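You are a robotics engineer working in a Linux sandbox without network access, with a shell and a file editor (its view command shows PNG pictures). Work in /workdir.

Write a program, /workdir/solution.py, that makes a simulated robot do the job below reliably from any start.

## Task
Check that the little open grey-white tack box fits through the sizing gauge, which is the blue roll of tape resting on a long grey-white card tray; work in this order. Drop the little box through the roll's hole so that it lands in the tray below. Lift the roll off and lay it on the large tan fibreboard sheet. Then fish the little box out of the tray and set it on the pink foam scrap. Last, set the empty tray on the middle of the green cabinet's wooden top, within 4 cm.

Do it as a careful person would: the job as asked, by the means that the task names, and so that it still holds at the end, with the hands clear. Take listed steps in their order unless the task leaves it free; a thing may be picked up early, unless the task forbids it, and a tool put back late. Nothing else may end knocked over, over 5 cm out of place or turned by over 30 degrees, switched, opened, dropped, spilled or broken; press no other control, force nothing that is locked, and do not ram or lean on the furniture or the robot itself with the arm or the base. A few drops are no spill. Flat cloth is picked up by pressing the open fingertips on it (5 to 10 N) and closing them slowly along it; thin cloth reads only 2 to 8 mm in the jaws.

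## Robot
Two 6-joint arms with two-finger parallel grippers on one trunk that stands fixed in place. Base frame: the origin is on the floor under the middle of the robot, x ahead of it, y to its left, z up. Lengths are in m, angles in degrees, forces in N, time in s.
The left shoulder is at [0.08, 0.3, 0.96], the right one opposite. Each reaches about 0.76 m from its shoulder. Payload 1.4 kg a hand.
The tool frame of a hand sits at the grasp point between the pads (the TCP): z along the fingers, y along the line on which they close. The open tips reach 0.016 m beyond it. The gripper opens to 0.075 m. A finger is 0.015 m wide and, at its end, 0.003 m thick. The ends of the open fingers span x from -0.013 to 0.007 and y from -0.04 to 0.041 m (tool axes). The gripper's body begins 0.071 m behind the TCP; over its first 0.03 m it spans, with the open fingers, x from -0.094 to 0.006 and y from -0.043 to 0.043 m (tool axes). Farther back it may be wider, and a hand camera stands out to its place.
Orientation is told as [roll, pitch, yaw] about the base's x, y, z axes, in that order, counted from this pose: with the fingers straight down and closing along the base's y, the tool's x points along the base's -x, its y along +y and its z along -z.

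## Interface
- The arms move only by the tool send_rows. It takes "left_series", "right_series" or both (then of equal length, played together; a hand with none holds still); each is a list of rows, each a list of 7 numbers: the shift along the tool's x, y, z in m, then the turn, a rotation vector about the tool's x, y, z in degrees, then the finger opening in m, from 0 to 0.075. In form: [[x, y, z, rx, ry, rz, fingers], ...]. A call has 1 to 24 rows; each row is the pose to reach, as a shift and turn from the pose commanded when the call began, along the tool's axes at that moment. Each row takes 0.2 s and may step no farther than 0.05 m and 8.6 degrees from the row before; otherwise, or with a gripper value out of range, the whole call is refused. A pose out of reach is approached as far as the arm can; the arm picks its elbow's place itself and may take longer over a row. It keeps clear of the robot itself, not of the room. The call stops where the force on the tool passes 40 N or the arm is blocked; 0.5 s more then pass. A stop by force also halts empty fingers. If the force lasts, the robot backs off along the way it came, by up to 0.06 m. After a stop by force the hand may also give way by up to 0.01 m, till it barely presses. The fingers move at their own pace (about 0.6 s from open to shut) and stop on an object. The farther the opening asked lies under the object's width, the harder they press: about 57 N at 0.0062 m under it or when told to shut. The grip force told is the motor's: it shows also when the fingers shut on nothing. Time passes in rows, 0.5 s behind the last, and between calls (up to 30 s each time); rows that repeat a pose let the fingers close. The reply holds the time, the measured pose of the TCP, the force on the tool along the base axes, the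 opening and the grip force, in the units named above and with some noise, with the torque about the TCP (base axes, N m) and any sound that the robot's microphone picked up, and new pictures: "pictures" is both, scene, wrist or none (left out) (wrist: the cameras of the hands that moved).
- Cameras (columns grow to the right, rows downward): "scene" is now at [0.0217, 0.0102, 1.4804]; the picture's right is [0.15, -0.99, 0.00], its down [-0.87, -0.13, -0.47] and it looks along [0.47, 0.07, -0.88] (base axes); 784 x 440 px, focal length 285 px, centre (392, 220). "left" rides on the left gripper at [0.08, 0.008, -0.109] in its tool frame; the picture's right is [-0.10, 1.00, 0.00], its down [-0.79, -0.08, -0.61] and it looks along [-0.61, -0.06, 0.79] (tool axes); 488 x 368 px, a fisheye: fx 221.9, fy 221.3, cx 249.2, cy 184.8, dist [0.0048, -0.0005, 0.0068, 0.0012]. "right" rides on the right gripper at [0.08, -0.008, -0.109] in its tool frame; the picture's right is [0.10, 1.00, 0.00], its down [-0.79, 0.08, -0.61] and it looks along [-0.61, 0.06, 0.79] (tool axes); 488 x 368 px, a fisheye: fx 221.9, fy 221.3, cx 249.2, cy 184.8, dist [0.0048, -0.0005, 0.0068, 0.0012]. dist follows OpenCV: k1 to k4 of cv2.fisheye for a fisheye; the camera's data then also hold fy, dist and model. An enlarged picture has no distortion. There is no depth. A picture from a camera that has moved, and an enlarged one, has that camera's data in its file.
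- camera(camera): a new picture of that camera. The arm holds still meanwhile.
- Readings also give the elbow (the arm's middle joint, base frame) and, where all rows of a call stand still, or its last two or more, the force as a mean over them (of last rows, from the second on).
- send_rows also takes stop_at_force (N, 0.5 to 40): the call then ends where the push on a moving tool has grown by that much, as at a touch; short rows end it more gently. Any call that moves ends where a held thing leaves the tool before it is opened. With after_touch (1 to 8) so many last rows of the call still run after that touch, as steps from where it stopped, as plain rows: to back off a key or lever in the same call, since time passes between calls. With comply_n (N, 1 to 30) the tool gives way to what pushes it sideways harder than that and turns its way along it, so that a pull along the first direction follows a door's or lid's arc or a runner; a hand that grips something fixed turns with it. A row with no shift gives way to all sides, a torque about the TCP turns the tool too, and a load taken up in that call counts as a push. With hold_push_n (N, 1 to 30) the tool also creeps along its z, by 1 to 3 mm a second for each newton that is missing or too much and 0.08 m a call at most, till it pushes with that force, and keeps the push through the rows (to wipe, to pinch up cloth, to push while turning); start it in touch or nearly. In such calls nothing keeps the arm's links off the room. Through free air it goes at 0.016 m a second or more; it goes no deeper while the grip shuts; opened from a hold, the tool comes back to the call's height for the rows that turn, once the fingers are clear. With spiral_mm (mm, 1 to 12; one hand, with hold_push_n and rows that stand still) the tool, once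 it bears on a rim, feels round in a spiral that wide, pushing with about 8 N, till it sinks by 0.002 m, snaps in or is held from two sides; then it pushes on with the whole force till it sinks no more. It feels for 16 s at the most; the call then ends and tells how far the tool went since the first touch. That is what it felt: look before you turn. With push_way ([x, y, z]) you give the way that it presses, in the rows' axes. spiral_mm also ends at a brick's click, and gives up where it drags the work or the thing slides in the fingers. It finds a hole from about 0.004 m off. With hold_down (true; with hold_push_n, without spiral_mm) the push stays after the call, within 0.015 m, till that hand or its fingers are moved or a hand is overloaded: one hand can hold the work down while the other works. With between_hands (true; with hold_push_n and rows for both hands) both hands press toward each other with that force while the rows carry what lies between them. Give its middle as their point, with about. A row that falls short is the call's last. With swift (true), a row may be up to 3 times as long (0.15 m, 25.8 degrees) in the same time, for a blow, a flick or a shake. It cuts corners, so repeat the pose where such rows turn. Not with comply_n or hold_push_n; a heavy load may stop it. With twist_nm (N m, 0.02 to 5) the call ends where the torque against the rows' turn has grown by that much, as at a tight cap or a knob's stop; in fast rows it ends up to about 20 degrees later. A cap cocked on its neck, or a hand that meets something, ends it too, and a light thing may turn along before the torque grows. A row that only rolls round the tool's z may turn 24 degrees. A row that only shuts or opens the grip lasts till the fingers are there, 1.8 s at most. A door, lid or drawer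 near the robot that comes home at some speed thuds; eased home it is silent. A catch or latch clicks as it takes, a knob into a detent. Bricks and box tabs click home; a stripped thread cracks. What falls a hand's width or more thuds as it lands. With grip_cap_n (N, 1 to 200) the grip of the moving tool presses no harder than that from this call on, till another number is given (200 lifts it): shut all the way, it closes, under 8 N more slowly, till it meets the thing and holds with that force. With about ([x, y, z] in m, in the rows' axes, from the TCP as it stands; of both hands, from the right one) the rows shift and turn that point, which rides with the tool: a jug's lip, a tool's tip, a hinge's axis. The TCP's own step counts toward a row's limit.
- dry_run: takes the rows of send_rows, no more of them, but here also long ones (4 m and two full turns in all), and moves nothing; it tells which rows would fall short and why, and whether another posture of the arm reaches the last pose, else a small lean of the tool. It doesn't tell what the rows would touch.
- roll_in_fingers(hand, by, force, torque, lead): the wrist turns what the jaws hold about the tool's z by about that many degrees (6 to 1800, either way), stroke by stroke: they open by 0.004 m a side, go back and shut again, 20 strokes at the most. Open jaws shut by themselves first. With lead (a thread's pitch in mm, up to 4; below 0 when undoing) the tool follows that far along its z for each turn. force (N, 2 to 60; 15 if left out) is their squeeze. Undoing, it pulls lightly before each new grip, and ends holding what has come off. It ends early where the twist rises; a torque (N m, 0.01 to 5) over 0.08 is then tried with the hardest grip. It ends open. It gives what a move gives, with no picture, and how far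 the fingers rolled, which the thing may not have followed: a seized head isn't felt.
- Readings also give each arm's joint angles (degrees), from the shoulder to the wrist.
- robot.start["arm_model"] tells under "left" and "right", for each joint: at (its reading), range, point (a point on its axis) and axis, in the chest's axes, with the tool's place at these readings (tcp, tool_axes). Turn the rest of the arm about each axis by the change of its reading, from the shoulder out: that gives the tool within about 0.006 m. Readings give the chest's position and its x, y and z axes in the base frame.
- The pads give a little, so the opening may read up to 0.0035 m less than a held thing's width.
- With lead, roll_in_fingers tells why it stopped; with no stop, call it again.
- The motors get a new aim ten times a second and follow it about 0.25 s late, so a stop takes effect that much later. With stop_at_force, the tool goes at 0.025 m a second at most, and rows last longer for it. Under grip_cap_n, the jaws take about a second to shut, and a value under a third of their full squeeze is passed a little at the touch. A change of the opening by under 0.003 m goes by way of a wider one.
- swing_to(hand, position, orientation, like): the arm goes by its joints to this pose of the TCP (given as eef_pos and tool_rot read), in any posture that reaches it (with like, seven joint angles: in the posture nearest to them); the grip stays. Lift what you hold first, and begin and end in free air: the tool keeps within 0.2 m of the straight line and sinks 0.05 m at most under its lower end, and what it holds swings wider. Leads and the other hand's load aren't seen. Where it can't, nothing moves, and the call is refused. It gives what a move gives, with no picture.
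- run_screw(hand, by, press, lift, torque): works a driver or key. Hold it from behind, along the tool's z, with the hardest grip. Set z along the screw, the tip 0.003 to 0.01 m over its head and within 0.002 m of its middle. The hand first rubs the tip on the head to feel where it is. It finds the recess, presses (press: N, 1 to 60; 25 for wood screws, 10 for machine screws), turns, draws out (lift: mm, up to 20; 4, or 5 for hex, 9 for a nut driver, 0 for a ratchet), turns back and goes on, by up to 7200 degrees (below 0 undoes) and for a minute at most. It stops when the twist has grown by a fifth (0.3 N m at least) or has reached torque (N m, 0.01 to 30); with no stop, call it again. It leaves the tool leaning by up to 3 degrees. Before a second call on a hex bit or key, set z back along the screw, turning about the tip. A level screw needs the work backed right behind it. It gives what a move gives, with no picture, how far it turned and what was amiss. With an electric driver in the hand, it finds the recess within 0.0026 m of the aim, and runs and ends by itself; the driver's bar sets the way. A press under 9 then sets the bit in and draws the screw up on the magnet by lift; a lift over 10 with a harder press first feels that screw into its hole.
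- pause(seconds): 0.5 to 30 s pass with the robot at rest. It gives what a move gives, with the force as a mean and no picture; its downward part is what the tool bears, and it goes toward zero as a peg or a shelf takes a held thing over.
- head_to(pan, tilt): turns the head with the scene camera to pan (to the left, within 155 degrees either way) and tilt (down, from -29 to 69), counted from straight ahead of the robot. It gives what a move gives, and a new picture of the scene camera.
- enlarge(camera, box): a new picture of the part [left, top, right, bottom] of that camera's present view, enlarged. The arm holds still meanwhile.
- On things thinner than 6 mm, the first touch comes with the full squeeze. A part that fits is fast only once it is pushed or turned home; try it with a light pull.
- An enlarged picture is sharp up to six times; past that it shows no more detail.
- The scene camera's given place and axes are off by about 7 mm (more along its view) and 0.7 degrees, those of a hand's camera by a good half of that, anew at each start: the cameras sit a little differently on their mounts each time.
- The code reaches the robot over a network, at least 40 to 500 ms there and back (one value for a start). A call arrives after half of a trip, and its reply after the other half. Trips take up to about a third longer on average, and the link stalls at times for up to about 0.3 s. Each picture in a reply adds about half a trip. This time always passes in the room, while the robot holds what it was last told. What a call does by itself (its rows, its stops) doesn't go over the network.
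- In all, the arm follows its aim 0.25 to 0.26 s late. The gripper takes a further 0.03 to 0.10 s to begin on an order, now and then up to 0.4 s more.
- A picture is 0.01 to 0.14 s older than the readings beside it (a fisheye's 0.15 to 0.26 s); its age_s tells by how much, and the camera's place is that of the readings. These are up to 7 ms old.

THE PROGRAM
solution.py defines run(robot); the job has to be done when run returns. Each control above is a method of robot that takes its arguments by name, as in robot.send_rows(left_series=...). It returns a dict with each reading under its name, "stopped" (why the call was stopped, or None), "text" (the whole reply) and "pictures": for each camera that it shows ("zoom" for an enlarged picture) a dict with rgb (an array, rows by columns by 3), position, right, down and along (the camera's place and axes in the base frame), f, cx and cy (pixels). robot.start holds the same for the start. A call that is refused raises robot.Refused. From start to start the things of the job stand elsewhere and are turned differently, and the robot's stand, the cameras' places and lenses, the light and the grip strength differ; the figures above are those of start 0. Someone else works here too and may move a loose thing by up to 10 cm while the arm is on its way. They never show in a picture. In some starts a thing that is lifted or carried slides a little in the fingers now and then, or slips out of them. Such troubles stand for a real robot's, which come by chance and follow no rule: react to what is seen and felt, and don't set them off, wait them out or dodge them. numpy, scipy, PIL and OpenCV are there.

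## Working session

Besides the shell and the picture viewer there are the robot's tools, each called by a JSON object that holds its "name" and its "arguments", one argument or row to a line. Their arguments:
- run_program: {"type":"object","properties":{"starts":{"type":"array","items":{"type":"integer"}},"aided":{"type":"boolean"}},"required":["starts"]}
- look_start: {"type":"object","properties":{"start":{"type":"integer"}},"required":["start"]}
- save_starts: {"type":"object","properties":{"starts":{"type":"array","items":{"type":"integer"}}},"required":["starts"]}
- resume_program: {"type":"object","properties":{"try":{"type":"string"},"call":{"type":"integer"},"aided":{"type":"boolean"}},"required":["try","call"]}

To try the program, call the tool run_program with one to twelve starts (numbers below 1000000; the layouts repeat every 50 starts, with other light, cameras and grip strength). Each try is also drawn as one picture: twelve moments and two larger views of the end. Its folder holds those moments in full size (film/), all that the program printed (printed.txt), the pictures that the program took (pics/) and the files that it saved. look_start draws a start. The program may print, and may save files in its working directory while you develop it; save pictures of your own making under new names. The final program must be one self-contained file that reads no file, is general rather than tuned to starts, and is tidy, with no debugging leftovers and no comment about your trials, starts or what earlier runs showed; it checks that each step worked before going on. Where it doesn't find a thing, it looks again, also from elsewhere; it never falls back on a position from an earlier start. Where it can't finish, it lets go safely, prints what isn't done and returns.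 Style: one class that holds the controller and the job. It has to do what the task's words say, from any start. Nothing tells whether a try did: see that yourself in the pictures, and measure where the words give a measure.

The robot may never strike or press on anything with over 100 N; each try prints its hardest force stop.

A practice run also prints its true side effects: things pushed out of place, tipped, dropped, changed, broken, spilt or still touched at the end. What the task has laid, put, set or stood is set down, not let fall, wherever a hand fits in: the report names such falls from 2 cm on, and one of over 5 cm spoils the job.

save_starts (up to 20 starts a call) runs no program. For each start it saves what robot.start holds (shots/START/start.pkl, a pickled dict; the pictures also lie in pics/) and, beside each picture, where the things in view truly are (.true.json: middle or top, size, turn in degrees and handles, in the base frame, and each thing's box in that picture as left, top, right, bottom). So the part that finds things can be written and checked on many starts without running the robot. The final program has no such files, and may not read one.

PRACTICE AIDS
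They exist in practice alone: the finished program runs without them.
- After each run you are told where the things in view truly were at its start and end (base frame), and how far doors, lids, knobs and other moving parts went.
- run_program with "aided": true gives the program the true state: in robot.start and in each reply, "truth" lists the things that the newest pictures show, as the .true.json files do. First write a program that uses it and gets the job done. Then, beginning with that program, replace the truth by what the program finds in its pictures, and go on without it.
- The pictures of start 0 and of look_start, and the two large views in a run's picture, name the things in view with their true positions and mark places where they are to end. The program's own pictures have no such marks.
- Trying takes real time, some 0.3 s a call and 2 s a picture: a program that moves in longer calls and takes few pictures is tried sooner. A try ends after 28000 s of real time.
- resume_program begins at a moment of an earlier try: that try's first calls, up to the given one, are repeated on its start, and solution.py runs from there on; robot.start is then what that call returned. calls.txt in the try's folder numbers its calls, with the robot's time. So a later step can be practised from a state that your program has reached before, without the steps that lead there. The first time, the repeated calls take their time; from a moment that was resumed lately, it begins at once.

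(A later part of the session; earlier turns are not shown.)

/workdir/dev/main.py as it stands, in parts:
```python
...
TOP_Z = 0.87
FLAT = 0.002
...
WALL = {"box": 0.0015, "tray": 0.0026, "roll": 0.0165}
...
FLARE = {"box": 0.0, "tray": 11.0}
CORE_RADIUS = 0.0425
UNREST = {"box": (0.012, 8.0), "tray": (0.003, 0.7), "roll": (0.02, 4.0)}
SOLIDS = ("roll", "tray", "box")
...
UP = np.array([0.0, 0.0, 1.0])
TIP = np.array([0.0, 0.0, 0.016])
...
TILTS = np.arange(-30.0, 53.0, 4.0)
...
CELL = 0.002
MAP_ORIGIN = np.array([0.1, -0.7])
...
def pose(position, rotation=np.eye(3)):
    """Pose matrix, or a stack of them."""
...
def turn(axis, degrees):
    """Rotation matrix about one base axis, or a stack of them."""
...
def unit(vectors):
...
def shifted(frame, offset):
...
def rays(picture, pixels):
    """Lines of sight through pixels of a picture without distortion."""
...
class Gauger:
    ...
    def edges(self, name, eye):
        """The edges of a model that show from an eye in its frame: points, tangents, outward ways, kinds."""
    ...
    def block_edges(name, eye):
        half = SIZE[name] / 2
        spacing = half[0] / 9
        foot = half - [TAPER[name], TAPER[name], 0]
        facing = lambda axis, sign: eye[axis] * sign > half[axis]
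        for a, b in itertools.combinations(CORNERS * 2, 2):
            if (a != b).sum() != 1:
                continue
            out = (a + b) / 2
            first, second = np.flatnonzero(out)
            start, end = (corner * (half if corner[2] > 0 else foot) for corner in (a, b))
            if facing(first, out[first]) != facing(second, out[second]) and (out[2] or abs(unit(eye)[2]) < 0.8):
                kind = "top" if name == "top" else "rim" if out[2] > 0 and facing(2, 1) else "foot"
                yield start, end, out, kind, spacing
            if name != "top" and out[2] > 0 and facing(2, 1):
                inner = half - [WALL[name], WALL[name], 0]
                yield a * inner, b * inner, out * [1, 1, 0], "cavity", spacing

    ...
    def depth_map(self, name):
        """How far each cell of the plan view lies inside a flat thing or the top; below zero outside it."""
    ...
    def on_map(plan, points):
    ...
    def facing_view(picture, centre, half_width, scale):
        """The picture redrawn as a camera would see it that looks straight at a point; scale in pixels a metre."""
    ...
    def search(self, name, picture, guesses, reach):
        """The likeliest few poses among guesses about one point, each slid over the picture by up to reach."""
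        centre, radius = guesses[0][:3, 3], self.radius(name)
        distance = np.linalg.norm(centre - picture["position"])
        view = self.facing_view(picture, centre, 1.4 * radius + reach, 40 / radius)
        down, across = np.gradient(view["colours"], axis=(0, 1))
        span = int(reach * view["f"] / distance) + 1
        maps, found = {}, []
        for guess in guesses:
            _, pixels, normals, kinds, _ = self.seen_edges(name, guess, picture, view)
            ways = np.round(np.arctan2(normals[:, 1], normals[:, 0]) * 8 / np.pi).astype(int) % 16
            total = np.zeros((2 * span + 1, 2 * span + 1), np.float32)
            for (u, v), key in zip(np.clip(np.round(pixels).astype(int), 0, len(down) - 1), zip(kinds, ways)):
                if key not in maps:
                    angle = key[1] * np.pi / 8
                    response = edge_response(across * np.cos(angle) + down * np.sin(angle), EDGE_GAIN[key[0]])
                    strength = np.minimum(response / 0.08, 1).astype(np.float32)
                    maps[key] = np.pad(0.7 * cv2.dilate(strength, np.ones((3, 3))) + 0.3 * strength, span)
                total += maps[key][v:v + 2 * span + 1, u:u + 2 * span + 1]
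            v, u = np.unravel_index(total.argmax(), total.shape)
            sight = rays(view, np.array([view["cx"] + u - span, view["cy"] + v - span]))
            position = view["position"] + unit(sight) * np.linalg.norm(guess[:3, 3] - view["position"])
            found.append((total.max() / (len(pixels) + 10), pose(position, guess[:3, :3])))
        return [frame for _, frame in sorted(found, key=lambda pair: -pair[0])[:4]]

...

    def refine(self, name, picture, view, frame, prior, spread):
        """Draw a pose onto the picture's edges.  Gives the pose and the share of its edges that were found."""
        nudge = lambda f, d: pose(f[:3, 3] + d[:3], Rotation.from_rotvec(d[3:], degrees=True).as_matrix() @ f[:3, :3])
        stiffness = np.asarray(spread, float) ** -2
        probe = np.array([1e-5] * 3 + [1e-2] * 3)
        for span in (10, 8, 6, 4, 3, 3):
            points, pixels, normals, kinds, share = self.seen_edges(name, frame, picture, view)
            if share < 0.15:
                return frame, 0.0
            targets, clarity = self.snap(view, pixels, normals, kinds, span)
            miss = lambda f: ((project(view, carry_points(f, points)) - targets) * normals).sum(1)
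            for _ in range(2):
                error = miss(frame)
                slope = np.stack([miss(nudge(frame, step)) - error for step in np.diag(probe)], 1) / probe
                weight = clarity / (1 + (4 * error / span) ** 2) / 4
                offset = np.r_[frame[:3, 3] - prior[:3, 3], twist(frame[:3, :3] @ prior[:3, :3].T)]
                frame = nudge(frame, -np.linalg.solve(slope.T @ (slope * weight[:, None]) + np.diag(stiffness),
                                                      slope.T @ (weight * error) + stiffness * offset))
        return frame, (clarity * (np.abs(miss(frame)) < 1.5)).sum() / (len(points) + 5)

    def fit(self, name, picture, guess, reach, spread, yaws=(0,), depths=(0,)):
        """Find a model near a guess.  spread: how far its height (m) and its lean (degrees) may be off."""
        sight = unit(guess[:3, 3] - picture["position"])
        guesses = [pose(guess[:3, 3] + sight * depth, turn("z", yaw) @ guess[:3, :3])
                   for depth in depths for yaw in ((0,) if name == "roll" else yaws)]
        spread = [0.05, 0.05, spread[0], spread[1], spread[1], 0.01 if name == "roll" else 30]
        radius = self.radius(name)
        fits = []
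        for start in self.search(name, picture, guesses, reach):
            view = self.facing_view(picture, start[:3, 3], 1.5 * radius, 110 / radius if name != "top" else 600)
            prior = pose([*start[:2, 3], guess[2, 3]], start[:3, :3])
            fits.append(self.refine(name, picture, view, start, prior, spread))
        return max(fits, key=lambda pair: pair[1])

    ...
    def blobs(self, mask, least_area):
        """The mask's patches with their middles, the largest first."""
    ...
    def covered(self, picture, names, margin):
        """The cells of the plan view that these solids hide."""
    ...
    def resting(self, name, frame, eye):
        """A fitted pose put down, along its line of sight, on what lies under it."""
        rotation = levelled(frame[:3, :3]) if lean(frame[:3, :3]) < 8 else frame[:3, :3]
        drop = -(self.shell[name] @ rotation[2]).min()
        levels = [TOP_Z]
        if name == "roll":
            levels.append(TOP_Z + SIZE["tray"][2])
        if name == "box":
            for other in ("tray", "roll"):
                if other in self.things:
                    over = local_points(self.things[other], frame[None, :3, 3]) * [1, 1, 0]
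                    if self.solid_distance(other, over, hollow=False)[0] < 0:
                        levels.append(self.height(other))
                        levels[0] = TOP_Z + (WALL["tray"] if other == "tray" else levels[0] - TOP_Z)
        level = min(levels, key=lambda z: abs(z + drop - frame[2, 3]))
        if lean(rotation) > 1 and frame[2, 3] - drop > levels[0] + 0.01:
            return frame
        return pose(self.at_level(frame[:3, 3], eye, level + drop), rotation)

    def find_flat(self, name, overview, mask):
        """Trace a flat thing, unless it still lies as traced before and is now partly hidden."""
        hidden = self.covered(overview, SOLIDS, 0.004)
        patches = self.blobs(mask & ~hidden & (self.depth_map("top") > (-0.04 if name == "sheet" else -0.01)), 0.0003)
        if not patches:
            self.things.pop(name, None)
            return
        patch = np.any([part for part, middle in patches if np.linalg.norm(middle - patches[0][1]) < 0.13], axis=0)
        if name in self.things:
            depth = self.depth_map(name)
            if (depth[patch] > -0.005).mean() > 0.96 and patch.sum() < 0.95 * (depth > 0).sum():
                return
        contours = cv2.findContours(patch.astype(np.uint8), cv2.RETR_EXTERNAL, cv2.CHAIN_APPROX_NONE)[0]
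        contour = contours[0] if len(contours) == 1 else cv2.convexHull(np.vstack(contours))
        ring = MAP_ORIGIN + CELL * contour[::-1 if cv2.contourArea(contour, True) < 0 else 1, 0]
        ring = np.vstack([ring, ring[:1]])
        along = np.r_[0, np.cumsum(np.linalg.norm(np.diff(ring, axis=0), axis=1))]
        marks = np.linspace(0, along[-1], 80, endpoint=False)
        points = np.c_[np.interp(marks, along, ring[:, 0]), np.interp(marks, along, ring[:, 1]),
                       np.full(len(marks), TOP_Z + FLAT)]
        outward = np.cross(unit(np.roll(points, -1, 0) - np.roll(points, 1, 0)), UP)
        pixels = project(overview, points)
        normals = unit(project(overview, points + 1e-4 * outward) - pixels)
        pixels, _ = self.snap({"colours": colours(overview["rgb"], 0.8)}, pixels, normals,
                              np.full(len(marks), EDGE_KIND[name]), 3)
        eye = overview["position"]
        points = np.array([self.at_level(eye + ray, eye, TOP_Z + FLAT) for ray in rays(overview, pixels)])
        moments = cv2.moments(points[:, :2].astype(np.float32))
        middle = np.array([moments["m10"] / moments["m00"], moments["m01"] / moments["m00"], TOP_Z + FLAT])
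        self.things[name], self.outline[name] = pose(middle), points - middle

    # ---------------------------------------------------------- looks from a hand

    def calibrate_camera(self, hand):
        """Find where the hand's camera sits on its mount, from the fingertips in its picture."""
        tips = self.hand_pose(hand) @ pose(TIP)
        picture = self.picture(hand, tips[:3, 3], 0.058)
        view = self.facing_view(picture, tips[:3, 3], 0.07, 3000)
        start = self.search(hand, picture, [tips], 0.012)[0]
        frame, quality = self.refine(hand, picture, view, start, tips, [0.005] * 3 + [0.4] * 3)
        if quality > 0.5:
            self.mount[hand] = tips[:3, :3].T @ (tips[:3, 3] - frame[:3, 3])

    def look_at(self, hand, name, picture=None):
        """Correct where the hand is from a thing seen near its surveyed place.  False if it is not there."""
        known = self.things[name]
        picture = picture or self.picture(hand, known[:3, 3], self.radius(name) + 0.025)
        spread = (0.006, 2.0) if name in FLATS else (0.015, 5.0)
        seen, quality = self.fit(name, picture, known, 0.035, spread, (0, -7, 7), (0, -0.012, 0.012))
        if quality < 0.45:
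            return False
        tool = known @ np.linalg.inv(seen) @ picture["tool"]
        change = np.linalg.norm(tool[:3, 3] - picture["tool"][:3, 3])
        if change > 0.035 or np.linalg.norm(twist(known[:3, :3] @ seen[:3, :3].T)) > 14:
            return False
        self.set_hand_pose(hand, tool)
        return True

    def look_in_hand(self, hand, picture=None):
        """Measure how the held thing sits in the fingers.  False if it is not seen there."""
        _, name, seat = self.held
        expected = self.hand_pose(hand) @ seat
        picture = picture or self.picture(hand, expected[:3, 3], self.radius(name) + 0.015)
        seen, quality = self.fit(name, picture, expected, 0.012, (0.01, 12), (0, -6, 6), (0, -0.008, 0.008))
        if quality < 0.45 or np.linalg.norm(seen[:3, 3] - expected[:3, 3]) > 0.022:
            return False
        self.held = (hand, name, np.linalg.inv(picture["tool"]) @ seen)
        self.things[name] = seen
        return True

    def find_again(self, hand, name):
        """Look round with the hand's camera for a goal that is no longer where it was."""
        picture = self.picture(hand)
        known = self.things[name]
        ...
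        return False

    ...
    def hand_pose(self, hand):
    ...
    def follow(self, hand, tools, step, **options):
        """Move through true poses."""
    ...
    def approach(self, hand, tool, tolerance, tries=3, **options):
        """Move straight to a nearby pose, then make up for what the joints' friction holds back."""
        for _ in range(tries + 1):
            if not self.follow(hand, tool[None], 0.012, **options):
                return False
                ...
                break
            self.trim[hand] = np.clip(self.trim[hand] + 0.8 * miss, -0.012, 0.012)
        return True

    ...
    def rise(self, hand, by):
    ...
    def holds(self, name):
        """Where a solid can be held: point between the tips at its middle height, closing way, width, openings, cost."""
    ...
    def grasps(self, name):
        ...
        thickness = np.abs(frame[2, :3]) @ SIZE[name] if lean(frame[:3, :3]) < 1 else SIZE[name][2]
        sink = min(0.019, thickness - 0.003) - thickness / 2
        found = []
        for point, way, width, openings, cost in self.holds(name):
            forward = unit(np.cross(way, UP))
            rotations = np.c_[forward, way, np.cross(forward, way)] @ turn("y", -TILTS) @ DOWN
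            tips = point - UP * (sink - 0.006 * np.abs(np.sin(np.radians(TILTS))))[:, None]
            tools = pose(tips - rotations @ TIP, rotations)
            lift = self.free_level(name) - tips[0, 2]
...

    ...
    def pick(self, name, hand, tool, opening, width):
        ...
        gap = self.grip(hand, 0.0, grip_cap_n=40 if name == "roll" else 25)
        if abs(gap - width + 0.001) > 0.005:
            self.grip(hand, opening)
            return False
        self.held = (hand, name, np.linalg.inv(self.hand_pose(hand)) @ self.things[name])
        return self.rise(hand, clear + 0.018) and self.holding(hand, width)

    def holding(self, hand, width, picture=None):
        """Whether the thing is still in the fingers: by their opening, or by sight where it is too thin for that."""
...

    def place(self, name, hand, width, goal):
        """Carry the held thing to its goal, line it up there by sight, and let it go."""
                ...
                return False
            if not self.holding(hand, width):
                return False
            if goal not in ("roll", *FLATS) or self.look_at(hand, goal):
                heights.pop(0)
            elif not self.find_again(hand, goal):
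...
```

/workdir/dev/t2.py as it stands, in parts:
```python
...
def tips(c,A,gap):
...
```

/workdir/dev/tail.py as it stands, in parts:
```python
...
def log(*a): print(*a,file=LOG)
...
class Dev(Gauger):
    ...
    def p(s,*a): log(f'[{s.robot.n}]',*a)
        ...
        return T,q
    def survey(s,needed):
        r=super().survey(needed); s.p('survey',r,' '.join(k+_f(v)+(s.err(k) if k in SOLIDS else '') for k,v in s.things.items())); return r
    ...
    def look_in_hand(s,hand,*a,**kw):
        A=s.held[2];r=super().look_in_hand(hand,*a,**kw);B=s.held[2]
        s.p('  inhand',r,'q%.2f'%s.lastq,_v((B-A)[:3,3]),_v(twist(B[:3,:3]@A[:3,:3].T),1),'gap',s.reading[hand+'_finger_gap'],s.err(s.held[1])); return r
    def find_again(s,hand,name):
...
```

```bash
cd /workdir/dev; cat > rep.py <<'EOF'
import sys,re,glob,numpy as np
def vec(s): return np.array([float(x) for x in s.split()])
for d in sorted(glob.glob(f'/workdir/runs/{sys.argv[1]}*'),key=lambda p:int(p.split('start')[1].split('_')[0])):
    L=open(d+'/log.txt').read().split('\n');out=[];plans=[]
    for i,l in enumerate(L):
        l=re.sub(r' +',' ',l);V=[vec(x) for x in re.findall(r'\[([-\d. na]+ [-\d.na]+)\]',l)];q=re.search(r' q([\d.]+)',l);q=q and float(q[1]);f=False
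        if ' plan ' in l:
            m=re.search(r"plan (\w+) (\w+) \('(\w)\w+', '\(.* h(\S+) s\S+ t(\S+)\)', (\S+), (\S+), '(\w+)'",l)
            plans.append(f'{m[1]}>{m[8]}:{m[3]} t{m[5]} w{float(m[7])*1e3:.0f}' if m else l)
        elif ' look ' in l: f='False' in l or q<.6 or np.linalg.norm(V[0])>16 or np.linalg.norm(V[1])>5.5; l=l.split(' ERR')[0]
        elif ' inhand ' in l: f='False' in l or q<.55 or np.linalg.norm(V[0])>6 or np.linalg.norm(V[1])>7
        elif ' appr ' in l:
            nxt=next((x for x in L[i+1:] if 'letgo' not in x),'')
            f='False' in l or (' grip ' in nxt and (np.linalg.norm(V[0][:2])>4.5 or V[0][2]>(4 if 'grip 0.0 ' in nxt else 7) or V[0][2]<-6)) or abs(V[0][2])>11
        elif ' letgo ' in l:
            m=re.search(r't(\d+) .*\], \[([\d.]+), ',l);f=m is None or int(m[1])>8 or (.877<float(m[2])<.905) or float(m[2])>.924; 
        elif ' survey ' in l:
            E=[vec(x) for x in re.findall(r'ERR\[([^\]]*)\]',l)];f='False' in l or (len(E)>1 and np.ptp(np.array(E),axis=0).max()>6) or re.search(r't([3-9]|\d\d+)\b',l) is not None;l=re.sub(r'(top|sheet|foam)\([^)]*\) ?','',l)
        elif 'mount' in l: f='nan' in l
        elif ' grip ' in l: f=False
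        else: f=bool(l)
        if f: out.append('   '+l[:int(sys.argv[2]) if len(sys.argv)>2 else 130])
    print(d.split('/')[-1],' | '.join(plans));print('\n'.join(out[:14])) if out else 0
EOF
python rep.py 009
```

```text
009_start6 box>roll:r t42 w36 | roll>sheet:l t34 w16 | roll>left:l t22 w16 | roll>sheet:l t22 w16 | roll>sheet:l t22 w16 | roll>sheet:l t26 w16 | roll>sheet:l t22 w16 | roll>sheet:l t22 w16 | roll>sheet:l t22 w16
   [81] appr True (0.561 0.058 0.923 h-0 s0 t34) miss [-2.3 0.8 -7.1] calls 6 F [5.5 -2.1 0.6]
   [86] inhand True q0.78 [7.7 4.2 -7.5] [1.7 -0.9 -1.1] gap 0.0184 ERR[-2.1 6.3 0.6]t1
   [206] look sheet True q0.53 [-0.8 -2.2 0.6] [0.0 1.1 -1.9] bias [4.7 -8.0 2.5] [2.2 -2.0 4.5]
   [243] look sheet True q0.53 [-1.7 3.5 0.4] [-0.2 -0.0 4.0] bias [4.8 -10.4 2.1] [2.4 -1.1 0.5]
   [365] look sheet True q0.59 [-3.8 5.2 0.8] [-0.3 0.7 -0.3] bias [9.8 -11.9 2.2] [2.7 -1.7 3.0]
009_start7 box>roll:l t46 w50 | roll>sheet:l t46 w16 | box>right:l t46 w50 | box>foam:r t46 w36 | box>foam:r t46 w36 | tray>top:l t46 w3
   [74] inhand True q0.85 [6.6 -3.1 -6.0] [0.2 -0.4 -0.2] gap 0.0185 ERR[-2.6 -2.8 -0.9]t1
   [104] appr True (0.649 0.057 0.925 h-40 s0 t46) miss [1.9 1.1 12.2] calls 4 F [2.8 -0.4 1.0]
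   [113] appr True (0.649 0.057 0.919 h-40 s0 t46) miss [2.4 -1.2 20.1] calls 8 F [-7.3 2.8 -1.1]
   [122] inhand True q0.56 [-10.0 -0.1 10.9] [9.0 -0.9 6.4] gap 0.0472 ERR[9.8 -11.8 -1.2]t1
   [125] inhand True q0.61 [10.8 2.9 -15.1] [-12.9 0.7 -8.6] gap 0.0472 ERR[-1.4 3.6 -2.9]t2
   [148] look box False q0.35 [0.0 0.0 0.0] [0.0 0.0 0.0] bias [0.0 0.0 0.0] [0.0 0.0 0.0] 
   [148] GIVE UP ('right', 'box')
009_start9 box>roll:r t46 w36 | roll>sheet:r t46 w16 | box>foam:r t38 w2 | tray>top:r t46 w3
   [59] survey True roll(0.649 -0.133 0.912 y-0 t0)ERR[-0.8 1.9 0.5]t0 tray(0.650 -0.131 0.885 y2 t0)ERR[-0.4 4.4 0.0]t0 box(0.649 -0
   [78] inhand True q0.87 [6.9 3.9 -6.7] [-0.2 -0.1 0.2] gap 0.0189 ERR[-1.6 2.1 0.0]t2
   [88] STOP stopped in row 2 (right hand): the force on the tool changed by as much as was asked; the commanded pose now lies on the
   [89] appr False (0.625 0.050 0.894 h50 s-0 t50) miss [-1.8 -2.9 2.1] calls 2 F [-9.3 -4.5 -2.0]
   [122] appr True (0.637 -0.118 0.892 h-0 s-0 t38) miss [1.5 0.6 4.3] calls 6 F [6.2 2.5 3.2]
   [171] inhand True q0.62 [1.7 5.8 -4.1] [-5.0 -1.4 -3.8] gap 0.0022 ERR[-6.7 2.9 4.2]t5
   [177] appr True (0.718 -0.185 0.896 h30 s-12 t50) miss [3.1 2.7 7.4] calls 4 F [7.6 1.0 3.6]
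009_start25 box>roll:r t46 w36 | roll>sheet:r t42 w16 | box>foam:r t42 w2 | tray>top:r t46 w3
   [75] inhand True q0.84 [5.0 3.0 -5.5] [-0.1 -0.3 0.1] gap 0.0192 ERR[5.4 -2.7 -0.1]t1
   [115] appr True (0.644 -0.121 0.892 h0 s0 t42) miss [2.1 0.9 5.0] calls 6 F [7.2 3.4 2.2]
   [165] inhand True q0.59 [-1.8 5.8 -2.3] [-5.1 -1.6 -3.6] gap 0.0022 ERR[4.2 3.9 1.9]t1
   [168] inhand True q0.57 [0.5 -7.3 3.6] [6.0 2.1 4.4] gap 0.0022 ERR[7.0 -2.5 -0.0]t4
009_start36 box>roll:r t26 w36 | roll>sheet:r t30 w16 | box>foam:r t42 w50 | tray>top:r t30 w3
   [78] inhand True q0.78 [4.9 3.3 -3.9] [1.1 -0.6 -0.6] gap 0.0175 ERR[-7.3 -0.7 0.2]t1
009_start38 box>roll:l t42 w36 | roll>sheet:l t30 w16 | box>foam:r t38 w50 | tray>top:l t26 w3
   [72] appr True (0.505 0.036 0.953 h-60 s-0 t30) miss [4.5 -2.4 14.7] calls 5 F [-3.1 1.8 0.3]
```

```bash
cd /workdir/dev; grep -h '^\[59\] survey' ../runs/009_start9/log.txt | sed 's/.*tray/tray/'; python - <<'EOF'
s=open('main.py').read()
def rep(a,b,n=1):
    global s
    assert s.count(a)==n,(a,s.count(a))
    s=s.replace(a,b)
rep('CORE_RADIUS = 0.0425\n','ROUNDING = {"box": 0.002, "tray": 0.004, "top": 0.0}\nTRAY_FLOOR = 0.004\nCORE_RADIUS = 0.0425\n')
rep('''            if facing(first, out[first]) != facing(second''','''            if not out[2]:
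                aside = unit(np.cross(UP, eye - start))
                start, end = (p + ROUNDING[name] * (aside * np.sign(aside @ out) - out) for p in (start, end))
            if facing(first, out[first]) != facing(second''')
# search: general guesses
rep('''"""The likeliest few poses among guesses about one point, each slid over the picture by up to reach."""''','''"""The likeliest few poses among neighbouring guesses, each slid over the picture by up to reach."""''')
rep('''            sight = rays(view, np.array([view["cx"] + u - span, view["cy"] + v - span]))
            position = view["position"] + unit(sight) * np.linalg.norm(guess[:3, 3] - view["position"])
            found.append((total.max() / (len(pixels) + 10), pose(position, guess[:3, :3])))
''','''            slide = ((u - span) * view["right"] + (v - span) * view["down"]) / view["f"]
            found.append((total.max() / (len(pixels) + 10),
                          shifted(guess, slide * np.linalg.norm(guess[:3, 3] - view["position"]))))
''')
rep('''    def refine(self, name, picture, view, frame, prior, spread):
        """Draw a pose onto the picture's edges.  Gives the pose and the share of its edges that were found."""
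''','''    def refine(self, name, picture, frame, prior, spread, axes=np.eye(3)):
        """Draw a pose onto the picture's edges, held to a prior by a spread along and about some axes.

        Gives the pose and the share of its edges that were found.
        """
        radius = self.radius(name)
        view = self.facing_view(picture, frame[:3, 3], 1.5 * radius, max(600, 110 / radius))
''')
rep('''        stiffness = np.asarray(spread, float) ** -2
''','''        axes = np.kron(np.eye(2), axes)
        stiffness = axes / np.square(spread) @ axes.T
''')
rep('np.diag(stiffness),','stiffness,')
rep('stiffness * offset','stiffness @ offset')
rep('''        radius = self.radius(name)
        fits = []
        for start in self.search(name, picture, guesses, reach):
            view = self.facing_view(picture, start[:3, 3], 1.5 * radius, 110 / radius if name != "top" else 600)
            prior = pose([*start[:2, 3], guess[2, 3]], start[:3, :3])
            fits.append(self.refine(name, picture, view, start, prior, spread))
        return''','''        fits = [self.refine(name, picture, start, pose([*start[:2, 3], guess[2, 3]], start[:3, :3]), spread)
                for start in self.search(name, picture, guesses, reach)]
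        return''')
rep('''        view = self.facing_view(picture, tips[:3, 3], 0.07, 3000)
''','')
rep('self.refine(hand, picture, view, start, tips,','self.refine(hand, picture, start, tips,')
a=s.index('    def look_in_hand');b=s.index('    def find_again')
s=s[:a]+'''    def look_in_hand(self, hand):
        """Measure how the held thing sits in the fingers, where it can only slide along the pads and swing on them."""
        _, name, seat = self.held
        tool = self.hand_pose(hand)
        picture = self.picture(hand, (tool @ seat)[:3, 3], self.radius(name) + 0.015)
        guesses = [tool @ pose(0.6 * TIP, turn("y", swing)) @ pose(-0.6 * TIP) @ seat for swing in (0, -10, 10, -22, 22)]
        spread = [0.004, 0.001, 0.004, 1.5, 8.0, 1.5]
        fits = [self.refine(name, picture, start, guesses[0], spread, tool[:3, :3])
                for start in [guesses[0], *self.search(name, picture, guesses, 0.012)]]
        seen, quality = max(fits, key=lambda pair: pair[1] - 8 * np.linalg.norm((pair[0] - guesses[0])[:3, 3]))
        if quality > 0.45:
            self.held = (hand, name, np.linalg.inv(tool) @ seen)
            self.things[name] = seen

'''+s[b:]
rep('''    def look_at(self, hand, name, picture=None):''','''    def look_at(self, hand, name):''')
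rep('picture = picture or self.picture(hand, known[:3, 3]','picture = self.picture(hand, known[:3, 3]')
a=s.index('    def holding');b=s.index('    def place(')
s=s[:a]+'''    def holding(self, hand, width):
        return self.reading[hand + "_finger_gap"] > max(0.0008, width - 0.01)

'''+s[b:]
rep('''        if abs(gap - width + 0.001) > 0.005:''','''        if not self.holding(hand, width) or gap > width + 0.006:''')
rep('''        self.held = (hand, name, np.linalg.inv(self.hand_pose(hand)) @ self.things[name])
''','''        self.held = (hand, name, np.linalg.inv(tool) @ self.things[name])
''')
rep('''        return self.rise(hand, clear + 0.018) and self.holding(hand, width)
''','''        if not (self.rise(hand, clear + 0.018) and self.holding(hand, width)):
            return False
        self.look_in_hand(hand)
        return True
''')
rep('''            if not self.holding(hand, width):
                return False
            if goal not in''','''            if not self.holding(hand, width):
                return False
            self.look_in_hand(hand)
            if goal not in''')
# approach with damping
rep('''        for _ in range(tries + 1):
            if not self.follow(hand, tool[None], 0.012, **options):''','''        gain, last = np.full(3, 0.8), np.zeros(3)
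        for _ in range(tries + 1):
            if not self.follow(hand, tool[None], 0.012, **options):''')
rep('''            self.trim[hand] = np.clip(self.trim[hand] + 0.8 * miss, -0.012, 0.012)
''','''            overshot = miss * last < 0
            gain[overshot] *= (last / (last - miss + 1e-9))[overshot]
            self.trim[hand], last = np.clip(self.trim[hand] + gain * miss, -0.014, 0.014), miss
''')
# grasp depth / ahead
rep('''        sink = min(0.019, thickness - 0.003) - thickness / 2
        found = []
        for point, way, width, openings, cost in self.holds(name):
            forward = unit(np.cross(way, UP))
''','''        found = []
        for point, way, width, openings, cost in self.holds(name):
            depth = min(0.019, thickness - (0.005 if width == WALL[name] else 0.003))
            depth -= 0.006 * np.abs(np.sin(np.radians(TILTS)))[:, None]
            forward = unit(np.cross(way, UP))
''')
rep('''            tips = point - UP * (sink - 0.006 * np.abs(np.sin(np.radians(TILTS))))[:, None]
''','''            tips = point + UP * (thickness / 2 - depth) + forward * 0.55 * depth * np.tan(np.radians(TILTS))[:, None]
''')
rep('''levels[0] = TOP_Z + (WALL["tray"] if other == "tray" else levels[0] - TOP_Z)''','''levels[0] += TRAY_FLOOR * (other == "tray")''')
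rep('''        levels = [TOP_Z]
''','''        levels = [TOP_Z + FLAT * any(self.on_map(self.depth_map(flat), frame[:3, 3]) > 0
                                     for flat in FLATS if flat in self.things)]
''')
a=s.index('    def find_flat');b=s.index('        contours = cv2.findContours')
s=s[:a]+'''    def find_flat(self, name, overview, mask):
        """Trace a flat thing; where less of it shows than before, lay its known outline over what does."""
        hidden = self.covered(overview, SOLIDS, 0.004)
        patches = self.blobs(mask & ~hidden & (self.depth_map("top") > (-0.04 if name == "sheet" else -0.01)), 0.0003)
        self.things.pop(name, None)
        if not patches:
            return
        patch = np.any([part for part, middle in patches if np.linalg.norm(middle - patches[0][1]) < 0.17], axis=0)
        known = self.outline.get(name)
        if known is not None and patch.sum() * CELL ** 2 < 0.93 * cv2.contourArea(known[:, :2].astype(np.float32)):
            self.things[name] = self.overlay(name, patch, hidden)
        else:
            self.trace(name, overview, patch)

    def overlay(self, name, patch, hidden):
        """The pose at which a flat thing's outline covers most of a patch and least of what else shows."""
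        half = int(self.radius(name) / CELL) + 1
        corner = np.round(np.argwhere(patch).mean(0)).astype(int)
        score = np.pad(np.where(patch, 1, hidden - 1.0).astype(np.float32), 2 * half)
        score = score[corner[0]:corner[0] + 4 * half + 1, corner[1]:corner[1] + 4 * half + 1]
        fits = []
        for rotation in turn("z", np.arange(0.0, 360.0, 3.0)):
            shape = np.zeros((2 * half + 1,) * 2, np.float32)
            cv2.fillPoly(shape, [np.round((self.outline[name] @ rotation.T)[:, :2] / CELL + half).astype(np.int32)], 1)
            _, best, _, place = cv2.minMaxLoc(cv2.matchTemplate(score, shape, cv2.TM_CCORR))
            middle = MAP_ORIGIN + CELL * (corner[::-1] + place - half)
            fits.append((best, pose([*middle, TOP_Z + FLAT], rotation)))
        return max(fits, key=lambda pair: pair[0])[1]

    def trace(self, name, overview, patch):
        """Take a flat thing's outline from its patch, sharpened on the picture's edges."""
'''+s[b:]
open('main.py','w').write(s)
s=open('tail.py').read()
rep("""        s.p('  inhand',r,'q%.2f'%s.lastq,""","""        s.p('  inhand',B is not A,'q%.2f'%max(s.qs[-5:]),""")
rep("""    def survey(s,needed):""","""    qs=[]
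    def refine(s,name,picture,frame,prior,*a):
        T,q=super().refine(name,picture,frame,prior,*a);s.qs.append(q)
        if len(a)==2 and frame is prior: s.fits.append(dict(n=s.robot.n,name=name,picture=picture,guess=prior,a=('hand',),kw={},T=T,q=q,things=dict(s.things),outline=dict(s.outline)))
        return T,q
    def survey(s,needed):""")
open('tail.py','w').write(s)
EOF
./mk; cd ..; python -c "import solution"; rm -f log.txt
```

```text
tray(0.650 -0.131 0.885 y2 t0)ERR[-0.4 4.4 0.0]t0 box(0.649 -0.136 0.881 y-1 t180)ERR[1.6 1.4 -1.4]t0
```

{"name": "run_program", "arguments": {
  "starts": [6,52,53,54,55,57,58,60,61,62,63,64],
  "aided": true
}}

```text
start 6: the program ran to its end; ended at 196 s after 189 calls; force stops 0; side effects: none; picture: runs/010_start6/film.png
truly, at the start (base frame, m): small tack box middle [0.52, -0.096, 0.878], turned 147.0 degrees; white card tray middle [0.571, 0.006, 0.885], turned -135.0 degrees; masking tape middle [0.571, 0.006, 0.912], turned -135.0 degrees; tan fibreboard sheet middle [0.39, 0.102, 0.871], turned 40.0 degrees; pink foam offcut middle [0.703, -0.081, 0.871], turned 87.0 degrees; green cabinet worktop top [0.677, 0.112, 0.87], turned -45.0 degrees; top green cabinet drawer middle [0.631, 0.065, 0.744], slid to 0.0 (shut 0.0, open 0.445)
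truly, at the end (base frame, m): small tack box middle [0.691, -0.082, 0.88], turned -160.0 degrees; white card tray middle [0.685, 0.112, 0.885], turned -149.0 degrees; masking tape middle [0.39, 0.086, 0.884], turned -84.0 degrees; tan fibreboard sheet middle [0.39, 0.102, 0.871], turned 40.0 degrees; pink foam offcut middle [0.704, -0.081, 0.871], turned 86.0 degrees; green cabinet worktop top [0.677, 0.112, 0.87], turned -45.0 degrees
truly, parts that move: top green cabinet drawer slides from 0 (shut) to 445 (open) mm: 0 at the start, 0 to 0 on the way, 0 at the end; second green cabinet drawer slides from 0 (shut) to 445 (open) mm: 0 at the start, 0 to 0 on the way, 0 at the end; third green cabinet drawer slides from 0 (shut) to 445 (open) mm: 0 at the start, 0 to 0 on the way, 0 at the end
GIVE UP 17 ('right', 'box')
Done: the box passed the gauge, and roll, box and tray are in their places.

start 52: the program ran to its end; ended at 188 s after 179 calls; force stops 0; side effects: none; picture: runs/010_start52/film.png
truly, at the start (base frame, m): small tack box middle [0.33, -0.069, 0.878], turned -75.0 degrees; white card tray middle [0.482, -0.058, 0.885], turned -135.0 degrees; masking tape middle [0.482, -0.058, 0.912], turned -135.0 degrees; tan fibreboard sheet middle [0.382, 0.084, 0.871], turned -135.0 degrees; pink foam offcut middle [0.658, -0.199, 0.871], turned 0.0 degrees; green cabinet worktop top [0.607, -0.03, 0.87], turned -45.0 degrees; top green cabinet drawer middle [0.56, -0.076, 0.744], slid to 0.0 (shut 0.0, open 0.445); second green cabinet drawer middle [0.56, -0.076, 0.609], slid to 0.0 (shut 0.0, open 0.445); packet of tacks middle [0.765, -0.058, 0.873], turned -135.0 degrees
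truly, at the end (base frame, m): small tack box middle [0.666, -0.188, 0.88], turned -61.0 degrees; white card tray middle [0.606, -0.032, 0.885], turned 160.0 degrees; masking tape middle [0.379, 0.084, 0.884], turned -78.0 degrees; tan fibreboard sheet middle [0.382, 0.084, 0.871], turned -135.0 degrees; pink foam offcut middle [0.661, -0.198, 0.871], turned 0.0 degrees; green cabinet worktop top [0.607, -0.03, 0.87], turned -45.0 degrees; top green cabinet drawer middle [0.56, -0.076, 0.744], slid to 0.0 (shut 0.0, open 0.445)
truly, parts that move: top green cabinet drawer slides from 0 (shut) to 445 (open) mm: 0 at the start, 0 to 0 on the way, 0 at the end; second green cabinet drawer slides from 0 (shut) to 445 (open) mm: 0 at the start, 0 to 0 on the way, 0 at the end; third green cabinet drawer slides from 0 (shut) to 445 (open) mm: 0 at the start, 0 to 0 on the way, 0 at the end
Done: the box passed the gauge, and roll, box and tray are in their places.

start 53: the program ran to its end; ended at 186 s after 178 calls; force stops 0; side effects: none; picture: runs/010_start53/film.png
truly, at the start (base frame, m): small tack box middle [0.355, -0.058, 0.878], turned 159.0 degrees; white card tray middle [0.547, -0.122, 0.885], turned -135.0 degrees; masking tape middle [0.547, -0.122, 0.912], turned -135.0 degrees; tan fibreboard sheet middle [0.421, 0.086, 0.871], turned -126.0 degrees; pink foam offcut middle [0.57, -0.28, 0.871], turned -171.0 degrees; green cabinet worktop top [0.607, -0.03, 0.87], turned -45.0 degrees; top green cabinet drawer middle [0.56, -0.076, 0.744], slid to 0.0 (shut 0.0, open 0.445); second green cabinet drawer middle [0.56, -0.076, 0.609], slid to 0.0 (shut 0.0, open 0.445)
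truly, at the end (base frame, m): small tack box middle [0.566, -0.285, 0.88], turned -130.0 degrees; white card tray middle [0.605, -0.032, 0.885], turned 159.0 degrees; masking tape middle [0.415, 0.098, 0.884], turned -88.0 degrees; tan fibreboard sheet middle [0.421, 0.086, 0.871], turned -126.0 degrees; pink foam offcut middle [0.57, -0.281, 0.871], turned -171.0 degrees; green cabinet worktop top [0.607, -0.03, 0.87], turned -45.0 degrees; top green cabinet drawer middle [0.56, -0.076, 0.744], slid to 0.0 (shut 0.0, open 0.445)
truly, parts that move: top green cabinet drawer slides from 0 (shut) to 445 (open) mm: 0 at the start, 0 to 0 on the way, 0 at the end; second green cabinet drawer slides from 0 (shut) to 445 (open) mm: 0 at the start, 0 to 0 on the way, 0 at the end; third green cabinet drawer slides from 0 (shut) to 445 (open) mm: 0 at the start, 0 to 0 on the way, 0 at the end
Done: the box passed the gauge, and roll, box and tray are in their places.

start 54: the program ran to its end; ended at 211 s after 191 calls; force stops 0; side effects: none; picture: runs/010_start54/film.png
truly, at the start (base frame, m): small tack box middle [0.382, -0.103, 0.878], turned -157.0 degrees; white card tray middle [0.506, -0.011, 0.885], turned -135.0 degrees; masking tape middle [0.506, -0.011, 0.912], turned -135.0 degrees; tan fibreboard sheet middle [0.405, 0.131, 0.871], turned -135.0 degrees; pink foam offcut middle [0.652, -0.253, 0.871], turned 163.0 degrees; green cabinet worktop top [0.607, 0.041, 0.87], turned -45.0 degrees; top green cabinet drawer middle [0.56, -0.006, 0.744], slid to 0.0 (shut 0.0, open 0.445); second green cabinet drawer middle [0.56, -0.006, 0.609], slid to 0.0 (shut 0.0, open 0.445)
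truly, at the end (base frame, m): small tack box middle [0.657, -0.259, 0.88], turned -160.0 degrees; white card tray middle [0.61, 0.034, 0.885], turned -170.0 degrees; masking tape middle [0.404, 0.143, 0.884], turned -117.0 degrees; tan fibreboard sheet middle [0.405, 0.131, 0.871], turned -135.0 degrees; pink foam offcut middle [0.655, -0.253, 0.871], turned 162.0 degrees; green cabinet worktop top [0.607, 0.041, 0.87], turned -45.0 degrees
truly, parts that move: top green cabinet drawer slides from 0 (shut) to 445 (open) mm: 0 at the start, 0 to 0 on the way, 0 at the end; second green cabinet drawer slides from 0 (shut) to 445 (open) mm: 0 at the start, 0 to 0 on the way, 0 at the end; third green cabinet drawer slides from 0 (shut) to 445 (open) mm: 0 at the start, 0 to 0 on the way, 0 at the end
Done: the box passed the gauge, and roll, box and tray are in their places.

start 55: the program ran to its end; ended at 275 s after 239 calls; force stops 0; side effects: none; picture: runs/010_start55/film.png
truly, at the start (base frame, m): small tack box middle [0.412, -0.14, 0.878], turned -118.0 degrees; white card tray middle [0.501, -0.006, 0.885], turned -135.0 degrees; masking tape middle [0.501, -0.006, 0.912], turned -135.0 degrees; tan fibreboard sheet middle [0.423, 0.179, 0.871], turned 33.0 degrees; pink foam offcut middle [0.56, -0.188, 0.871], turned -43.0 degrees; green cabinet worktop top [0.607, 0.041, 0.87], turned -45.0 degrees; top green cabinet drawer middle [0.56, -0.006, 0.744], slid to 0.0 (shut 0.0, open 0.445); second green cabinet drawer middle [0.56, -0.006, 0.609], slid to 0.0 (shut 0.0, open 0.445)
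truly, at the end (base frame, m): small tack box middle [0.571, -0.194, 0.884], turned -169.0 degrees; white card tray middle [0.574, -0.205, 0.887], turned -169.0 degrees; masking tape middle [0.425, 0.171, 0.884], turned -95.0 degrees; tan fibreboard sheet middle [0.427, 0.183, 0.871], turned 33.0 degrees; pink foam offcut middle [0.559, -0.191, 0.871], turned -43.0 degrees; green cabinet worktop top [0.607, 0.041, 0.87], turned -45.0 degrees
truly, parts that move: top green cabinet drawer slides from 0 (shut) to 445 (open) mm: 0 at the start, 0 to 0 on the way, 0 at the end; second green cabinet drawer slides from 0 (shut) to 445 (open) mm: 0 at the start, 0 to 0 on the way, 0 at the end; third green cabinet drawer slides from 0 (shut) to 445 (open) mm: 0 at the start, 0 to 0 on the way, 0 at the end
GIVE UP 21 ('right', 'box')
FIND AGAIN 133 foam False
GIVE UP 133 ('right', 'box')
Not done: set the box on the foam scrap; set the tray on the middle of the top.

start 57: the program ran to its end; ended at 328 s after 251 calls; force stops 0; side effects: none; picture: runs/010_start57/film.png
truly, at the start (base frame, m): small tack box middle [0.435, 0.103, 0.878], turned 31.0 degrees; white card tray middle [0.652, 0.055, 0.885], turned -135.0 degrees; masking tape middle [0.652, 0.055, 0.912], turned -135.0 degrees; tan fibreboard sheet middle [0.573, 0.238, 0.871], turned -119.0 degrees; pink foam offcut middle [0.77, -0.159, 0.871], turned 123.0 degrees; green cabinet worktop top [0.748, 0.112, 0.87], turned -45.0 degrees; top green cabinet drawer middle [0.701, 0.065, 0.744], slid to 0.0 (shut 0.0, open 0.445)
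truly, at the end (base frame, m): small tack box middle [0.739, -0.157, 0.88], turned 10.0 degrees; white card tray middle [0.732, 0.108, 0.885], turned -120.0 degrees; masking tape middle [0.565, 0.246, 0.884], turned -96.0 degrees; tan fibreboard sheet middle [0.573, 0.238, 0.871], turned -120.0 degrees; pink foam offcut middle [0.773, -0.158, 0.871], turned 123.0 degrees; green cabinet worktop top [0.748, 0.112, 0.87], turned -45.0 degrees
truly, parts that move: top green cabinet drawer slides from 0 (shut) to 445 (open) mm: 0 at the start, 0 to 0 on the way, 0 at the end; second green cabinet drawer slides from 0 (shut) to 445 (open) mm: 0 at the start, 0 to 0 on the way, 0 at the end; third green cabinet drawer slides from 0 (shut) to 445 (open) mm: 0 at the start, 0 to 0 on the way, 0 at the end
Done: the box passed the gauge, and roll, box and tray are in their places.

start 58: the program ran to its end; ended at 234 s after 183 calls; force stops 0; side effects: none; picture: runs/010_start58/film.png
truly, at the start (base frame, m): small tack box middle [0.374, -0.025, 0.878], turned 116.0 degrees; white card tray middle [0.538, -0.028, 0.885], turned -135.0 degrees; masking tape middle [0.538, -0.028, 0.912], turned -135.0 degrees; tan fibreboard sheet middle [0.465, 0.189, 0.871], turned 138.0 degrees; pink foam offcut middle [0.637, -0.09, 0.871], turned 175.0 degrees; green cabinet worktop top [0.642, 0.076, 0.87], turned -45.0 degrees; top green cabinet drawer middle [0.595, 0.03, 0.744], slid to 0.0 (shut 0.0, open 0.445)
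truly, at the end (base frame, m): small tack box middle [0.641, -0.095, 0.88], turned 30.0 degrees; white card tray middle [0.648, 0.074, 0.885], turned -159.0 degrees; masking tape middle [0.476, 0.196, 0.884], turned -154.0 degrees; tan fibreboard sheet middle [0.465, 0.189, 0.871], turned 138.0 degrees; pink foam offcut middle [0.64, -0.089, 0.871], turned 174.0 degrees; green cabinet worktop top [0.642, 0.076, 0.87], turned -45.0 degrees
truly, parts that move: top green cabinet drawer slides from 0 (shut) to 445 (open) mm: 0 at the start, 0 to 0 on the way, 0 at the end; second green cabinet drawer slides from 0 (shut) to 445 (open) mm: 0 at the start, 0 to 0 on the way, 0 at the end; third green cabinet drawer slides from 0 (shut) to 445 (open) mm: 0 at the start, 0 to 0 on the way, 0 at the end
Done: the box passed the gauge, and roll, box and tray are in their places.

start 60: the program ran to its end; ended at 239 s after 206 calls; force stops 0; side effects: none; picture: runs/010_start60/film.png
truly, at the start (base frame, m): small tack box middle [0.416, -0.034, 0.878], turned 161.0 degrees; white card tray middle [0.559, -0.064, 0.885], turned -135.0 degrees; masking tape middle [0.559, -0.064, 0.912], turned -135.0 degrees; tan fibreboard sheet middle [0.45, 0.187, 0.871], turned -129.0 degrees; pink foam offcut middle [0.676, -0.119, 0.871], turned -163.0 degrees; green cabinet worktop top [0.607, 0.041, 0.87], turned -45.0 degrees; top green cabinet drawer middle [0.56, -0.006, 0.744], slid to 0.0 (shut 0.0, open 0.445); second green cabinet drawer middle [0.56, -0.006, 0.609], slid to 0.0 (shut 0.0, open 0.445)
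truly, at the end (base frame, m): small tack box middle [0.672, -0.121, 0.88], turned -140.0 degrees; white card tray middle [0.608, 0.037, 0.885], turned -122.0 degrees; masking tape middle [0.444, 0.2, 0.884], turned -110.0 degrees; tan fibreboard sheet middle [0.45, 0.187, 0.871], turned -130.0 degrees; pink foam offcut middle [0.678, -0.119, 0.871], turned -163.0 degrees; green cabinet worktop top [0.607, 0.041, 0.87], turned -45.0 degrees
truly, parts that move: top green cabinet drawer slides from 0 (shut) to 445 (open) mm: 0 at the start, 0 to 0 on the way, 0 at the end; second green cabinet drawer slides from 0 (shut) to 445 (open) mm: 0 at the start, 0 to 0 on the way, 0 at the end; third green cabinet drawer slides from 0 (shut) to 445 (open) mm: 0 at the start, 0 to 0 on the way, 0 at the end
GIVE UP 20 ('right', 'box')
Done: the box passed the gauge, and roll, box and tray are in their places.

start 61: the program ran to its end; ended at 194 s after 186 calls; force stops 0; side effects: none; picture: runs/010_start61/film.png
truly, at the start (base frame, m): small tack box middle [0.395, -0.052, 0.878], turned 65.0 degrees; white card tray middle [0.515, 0.05, 0.885], turned -135.0 degrees; masking tape middle [0.515, 0.05, 0.912], turned -135.0 degrees; tan fibreboard sheet middle [0.481, 0.228, 0.871], turned 36.0 degrees; pink foam offcut middle [0.578, -0.144, 0.871], turned 114.0 degrees; green cabinet worktop top [0.642, 0.076, 0.87], turned -45.0 degrees; top green cabinet drawer middle [0.595, 0.03, 0.744], slid to 0.0 (shut 0.0, open 0.445)
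truly, at the end (base frame, m): small tack box middle [0.575, -0.14, 0.88], turned -20.0 degrees; white card tray middle [0.646, 0.068, 0.885], turned -169.0 degrees; masking tape middle [0.477, 0.213, 0.884], turned -104.0 degrees; tan fibreboard sheet middle [0.481, 0.228, 0.871], turned 36.0 degrees; pink foam offcut middle [0.578, -0.144, 0.871], turned 114.0 degrees; green cabinet worktop top [0.642, 0.076, 0.87], turned -45.0 degrees
truly, parts that move: top green cabinet drawer slides from 0 (shut) to 445 (open) mm: 0 at the start, 0 to 0 on the way, 0 at the end; second green cabinet drawer slides from 0 (shut) to 445 (open) mm: 0 at the start, 0 to 0 on the way, 0 at the end; third green cabinet drawer slides from 0 (shut) to 445 (open) mm: 0 at the start, 0 to 0 on the way, 0 at the end
GIVE UP 19 ('right', 'box')
Done: the box passed the gauge, and roll, box and tray are in their places.

start 62: the program ran to its end; ended at 204 s after 188 calls; force stops 0; side effects: none; picture: runs/010_start62/film.png
truly, at the start (base frame, m): small tack box middle [0.345, -0.066, 0.878], turned -158.0 degrees; white card tray middle [0.501, -0.064, 0.885], turned -135.0 degrees; masking tape middle [0.501, -0.064, 0.912], turned -135.0 degrees; tan fibreboard sheet middle [0.427, 0.121, 0.871], turned -21.0 degrees; pink foam offcut middle [0.677, -0.139, 0.871], turned -133.0 degrees; green cabinet worktop top [0.607, 0.041, 0.87], turned -45.0 degrees; top green cabinet drawer middle [0.56, -0.006, 0.744], slid to 0.0 (shut 0.0, open 0.445); second green cabinet drawer middle [0.56, -0.006, 0.609], slid to 0.0 (shut 0.0, open 0.445)
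truly, at the end (base frame, m): small tack box middle [0.674, -0.15, 0.88], turned -79.0 degrees; white card tray middle [0.613, 0.047, 0.885], turned -169.0 degrees; masking tape middle [0.416, 0.114, 0.884], turned -150.0 degrees; tan fibreboard sheet middle [0.427, 0.121, 0.871], turned -21.0 degrees; pink foam offcut middle [0.677, -0.139, 0.871], turned -133.0 degrees; green cabinet worktop top [0.607, 0.041, 0.87], turned -45.0 degrees
truly, parts that move: top green cabinet drawer slides from 0 (shut) to 445 (open) mm: 0 at the start, 0 to 0 on the way, 0 at the end; second green cabinet drawer slides from 0 (shut) to 445 (open) mm: 0 at the start, 0 to 0 on the way, 0 at the end; third green cabinet drawer slides from 0 (shut) to 445 (open) mm: 0 at the start, 0 to 0 on the way, 0 at the end
Done: the box passed the gauge, and roll, box and tray are in their places.

start 63: the program ran to its end; ended at 288 s after 198 calls; force stops 0; side effects: none; picture: runs/010_start63/film.png
truly, at the start (base frame, m): small tack box middle [0.315, -0.072, 0.878], turned -121.0 degrees; white card tray middle [0.504, -0.08, 0.885], turned -135.0 degrees; masking tape middle [0.504, -0.08, 0.912], turned -135.0 degrees; tan fibreboard sheet middle [0.429, 0.087, 0.871], turned -32.0 degrees; pink foam offcut middle [0.509, -0.198, 0.871], turned 22.0 degrees; green cabinet worktop top [0.607, -0.03, 0.87], turned -45.0 degrees; top green cabinet drawer middle [0.56, -0.076, 0.744], slid to 0.0 (shut 0.0, open 0.445); second green cabinet drawer middle [0.56, -0.076, 0.609], slid to 0.0 (shut 0.0, open 0.445); packet of tacks middle [0.787, -0.08, 0.873], turned -135.0 degrees
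truly, at the end (base frame, m): small tack box middle [0.515, -0.197, 0.88], turned -139.0 degrees; white card tray middle [0.608, -0.029, 0.885], turned 170.0 degrees; masking tape middle [0.417, 0.08, 0.884], turned -71.0 degrees; tan fibreboard sheet middle [0.429, 0.087, 0.871], turned -32.0 degrees; pink foam offcut middle [0.509, -0.199, 0.871], turned 22.0 degrees; green cabinet worktop top [0.607, -0.03, 0.87], turned -45.0 degrees; top green cabinet drawer middle [0.56, -0.076, 0.744], slid to 0.0 (shut 0.0, open 0.445)
truly, parts that move: top green cabinet drawer slides from 0 (shut) to 445 (open) mm: 0 at the start, 0 to 0 on the way, 0 at the end; second green cabinet drawer slides from 0 (shut) to 445 (open) mm: 0 at the start, 0 to 0 on the way, 0 at the end; third green cabinet drawer slides from 0 (shut) to 445 (open) mm: 0 at the start, 0 to 0 on the way, 0 at the end
GIVE UP 19 ('right', 'box')
Done: the box passed the gauge, and roll, box and tray are in their places.

start 64: the program ran to its end; ended at 198 s after 177 calls; force stops 0; side effects: none; picture: runs/010_start64/film.png
truly, at the start (base frame, m): small tack box middle [0.507, -0.179, 0.878], turned 163.0 degrees; white card tray middle [0.559, -0.064, 0.885], turned -135.0 degrees; masking tape middle [0.559, -0.064, 0.912], turned -135.0 degrees; tan fibreboard sheet middle [0.42, 0.093, 0.871], turned 135.0 degrees; pink foam offcut middle [0.661, -0.151, 0.871], turned 37.0 degrees; green cabinet worktop top [0.607, 0.041, 0.87], turned -45.0 degrees; top green cabinet drawer middle [0.56, -0.006, 0.744], slid to 0.0 (shut 0.0, open 0.445); second green cabinet drawer middle [0.56, -0.006, 0.609], slid to 0.0 (shut 0.0, open 0.445)
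truly, at the end (base frame, m): small tack box middle [0.657, -0.143, 0.88], turned -170.0 degrees; white card tray middle [0.613, 0.038, 0.885], turned -121.0 degrees; masking tape middle [0.432, 0.094, 0.884], turned -153.0 degrees; tan fibreboard sheet middle [0.42, 0.093, 0.871], turned 135.0 degrees; pink foam offcut middle [0.661, -0.151, 0.871], turned 37.0 degrees; green cabinet worktop top [0.607, 0.041, 0.87], turned -45.0 degrees
truly, parts that move: top green cabinet drawer slides from 0 (shut) to 445 (open) mm: 0 at the start, 0 to 0 on the way, 0 at the end; second green cabinet drawer slides from 0 (shut) to 445 (open) mm: 0 at the start, 0 to 0 on the way, 0 at the end; third green cabinet drawer slides from 0 (shut) to 445 (open) mm: 0 at the start, 0 to 0 on the way, 0 at the end
Done: the box passed the gauge, and roll, box and tray are in their places.
```

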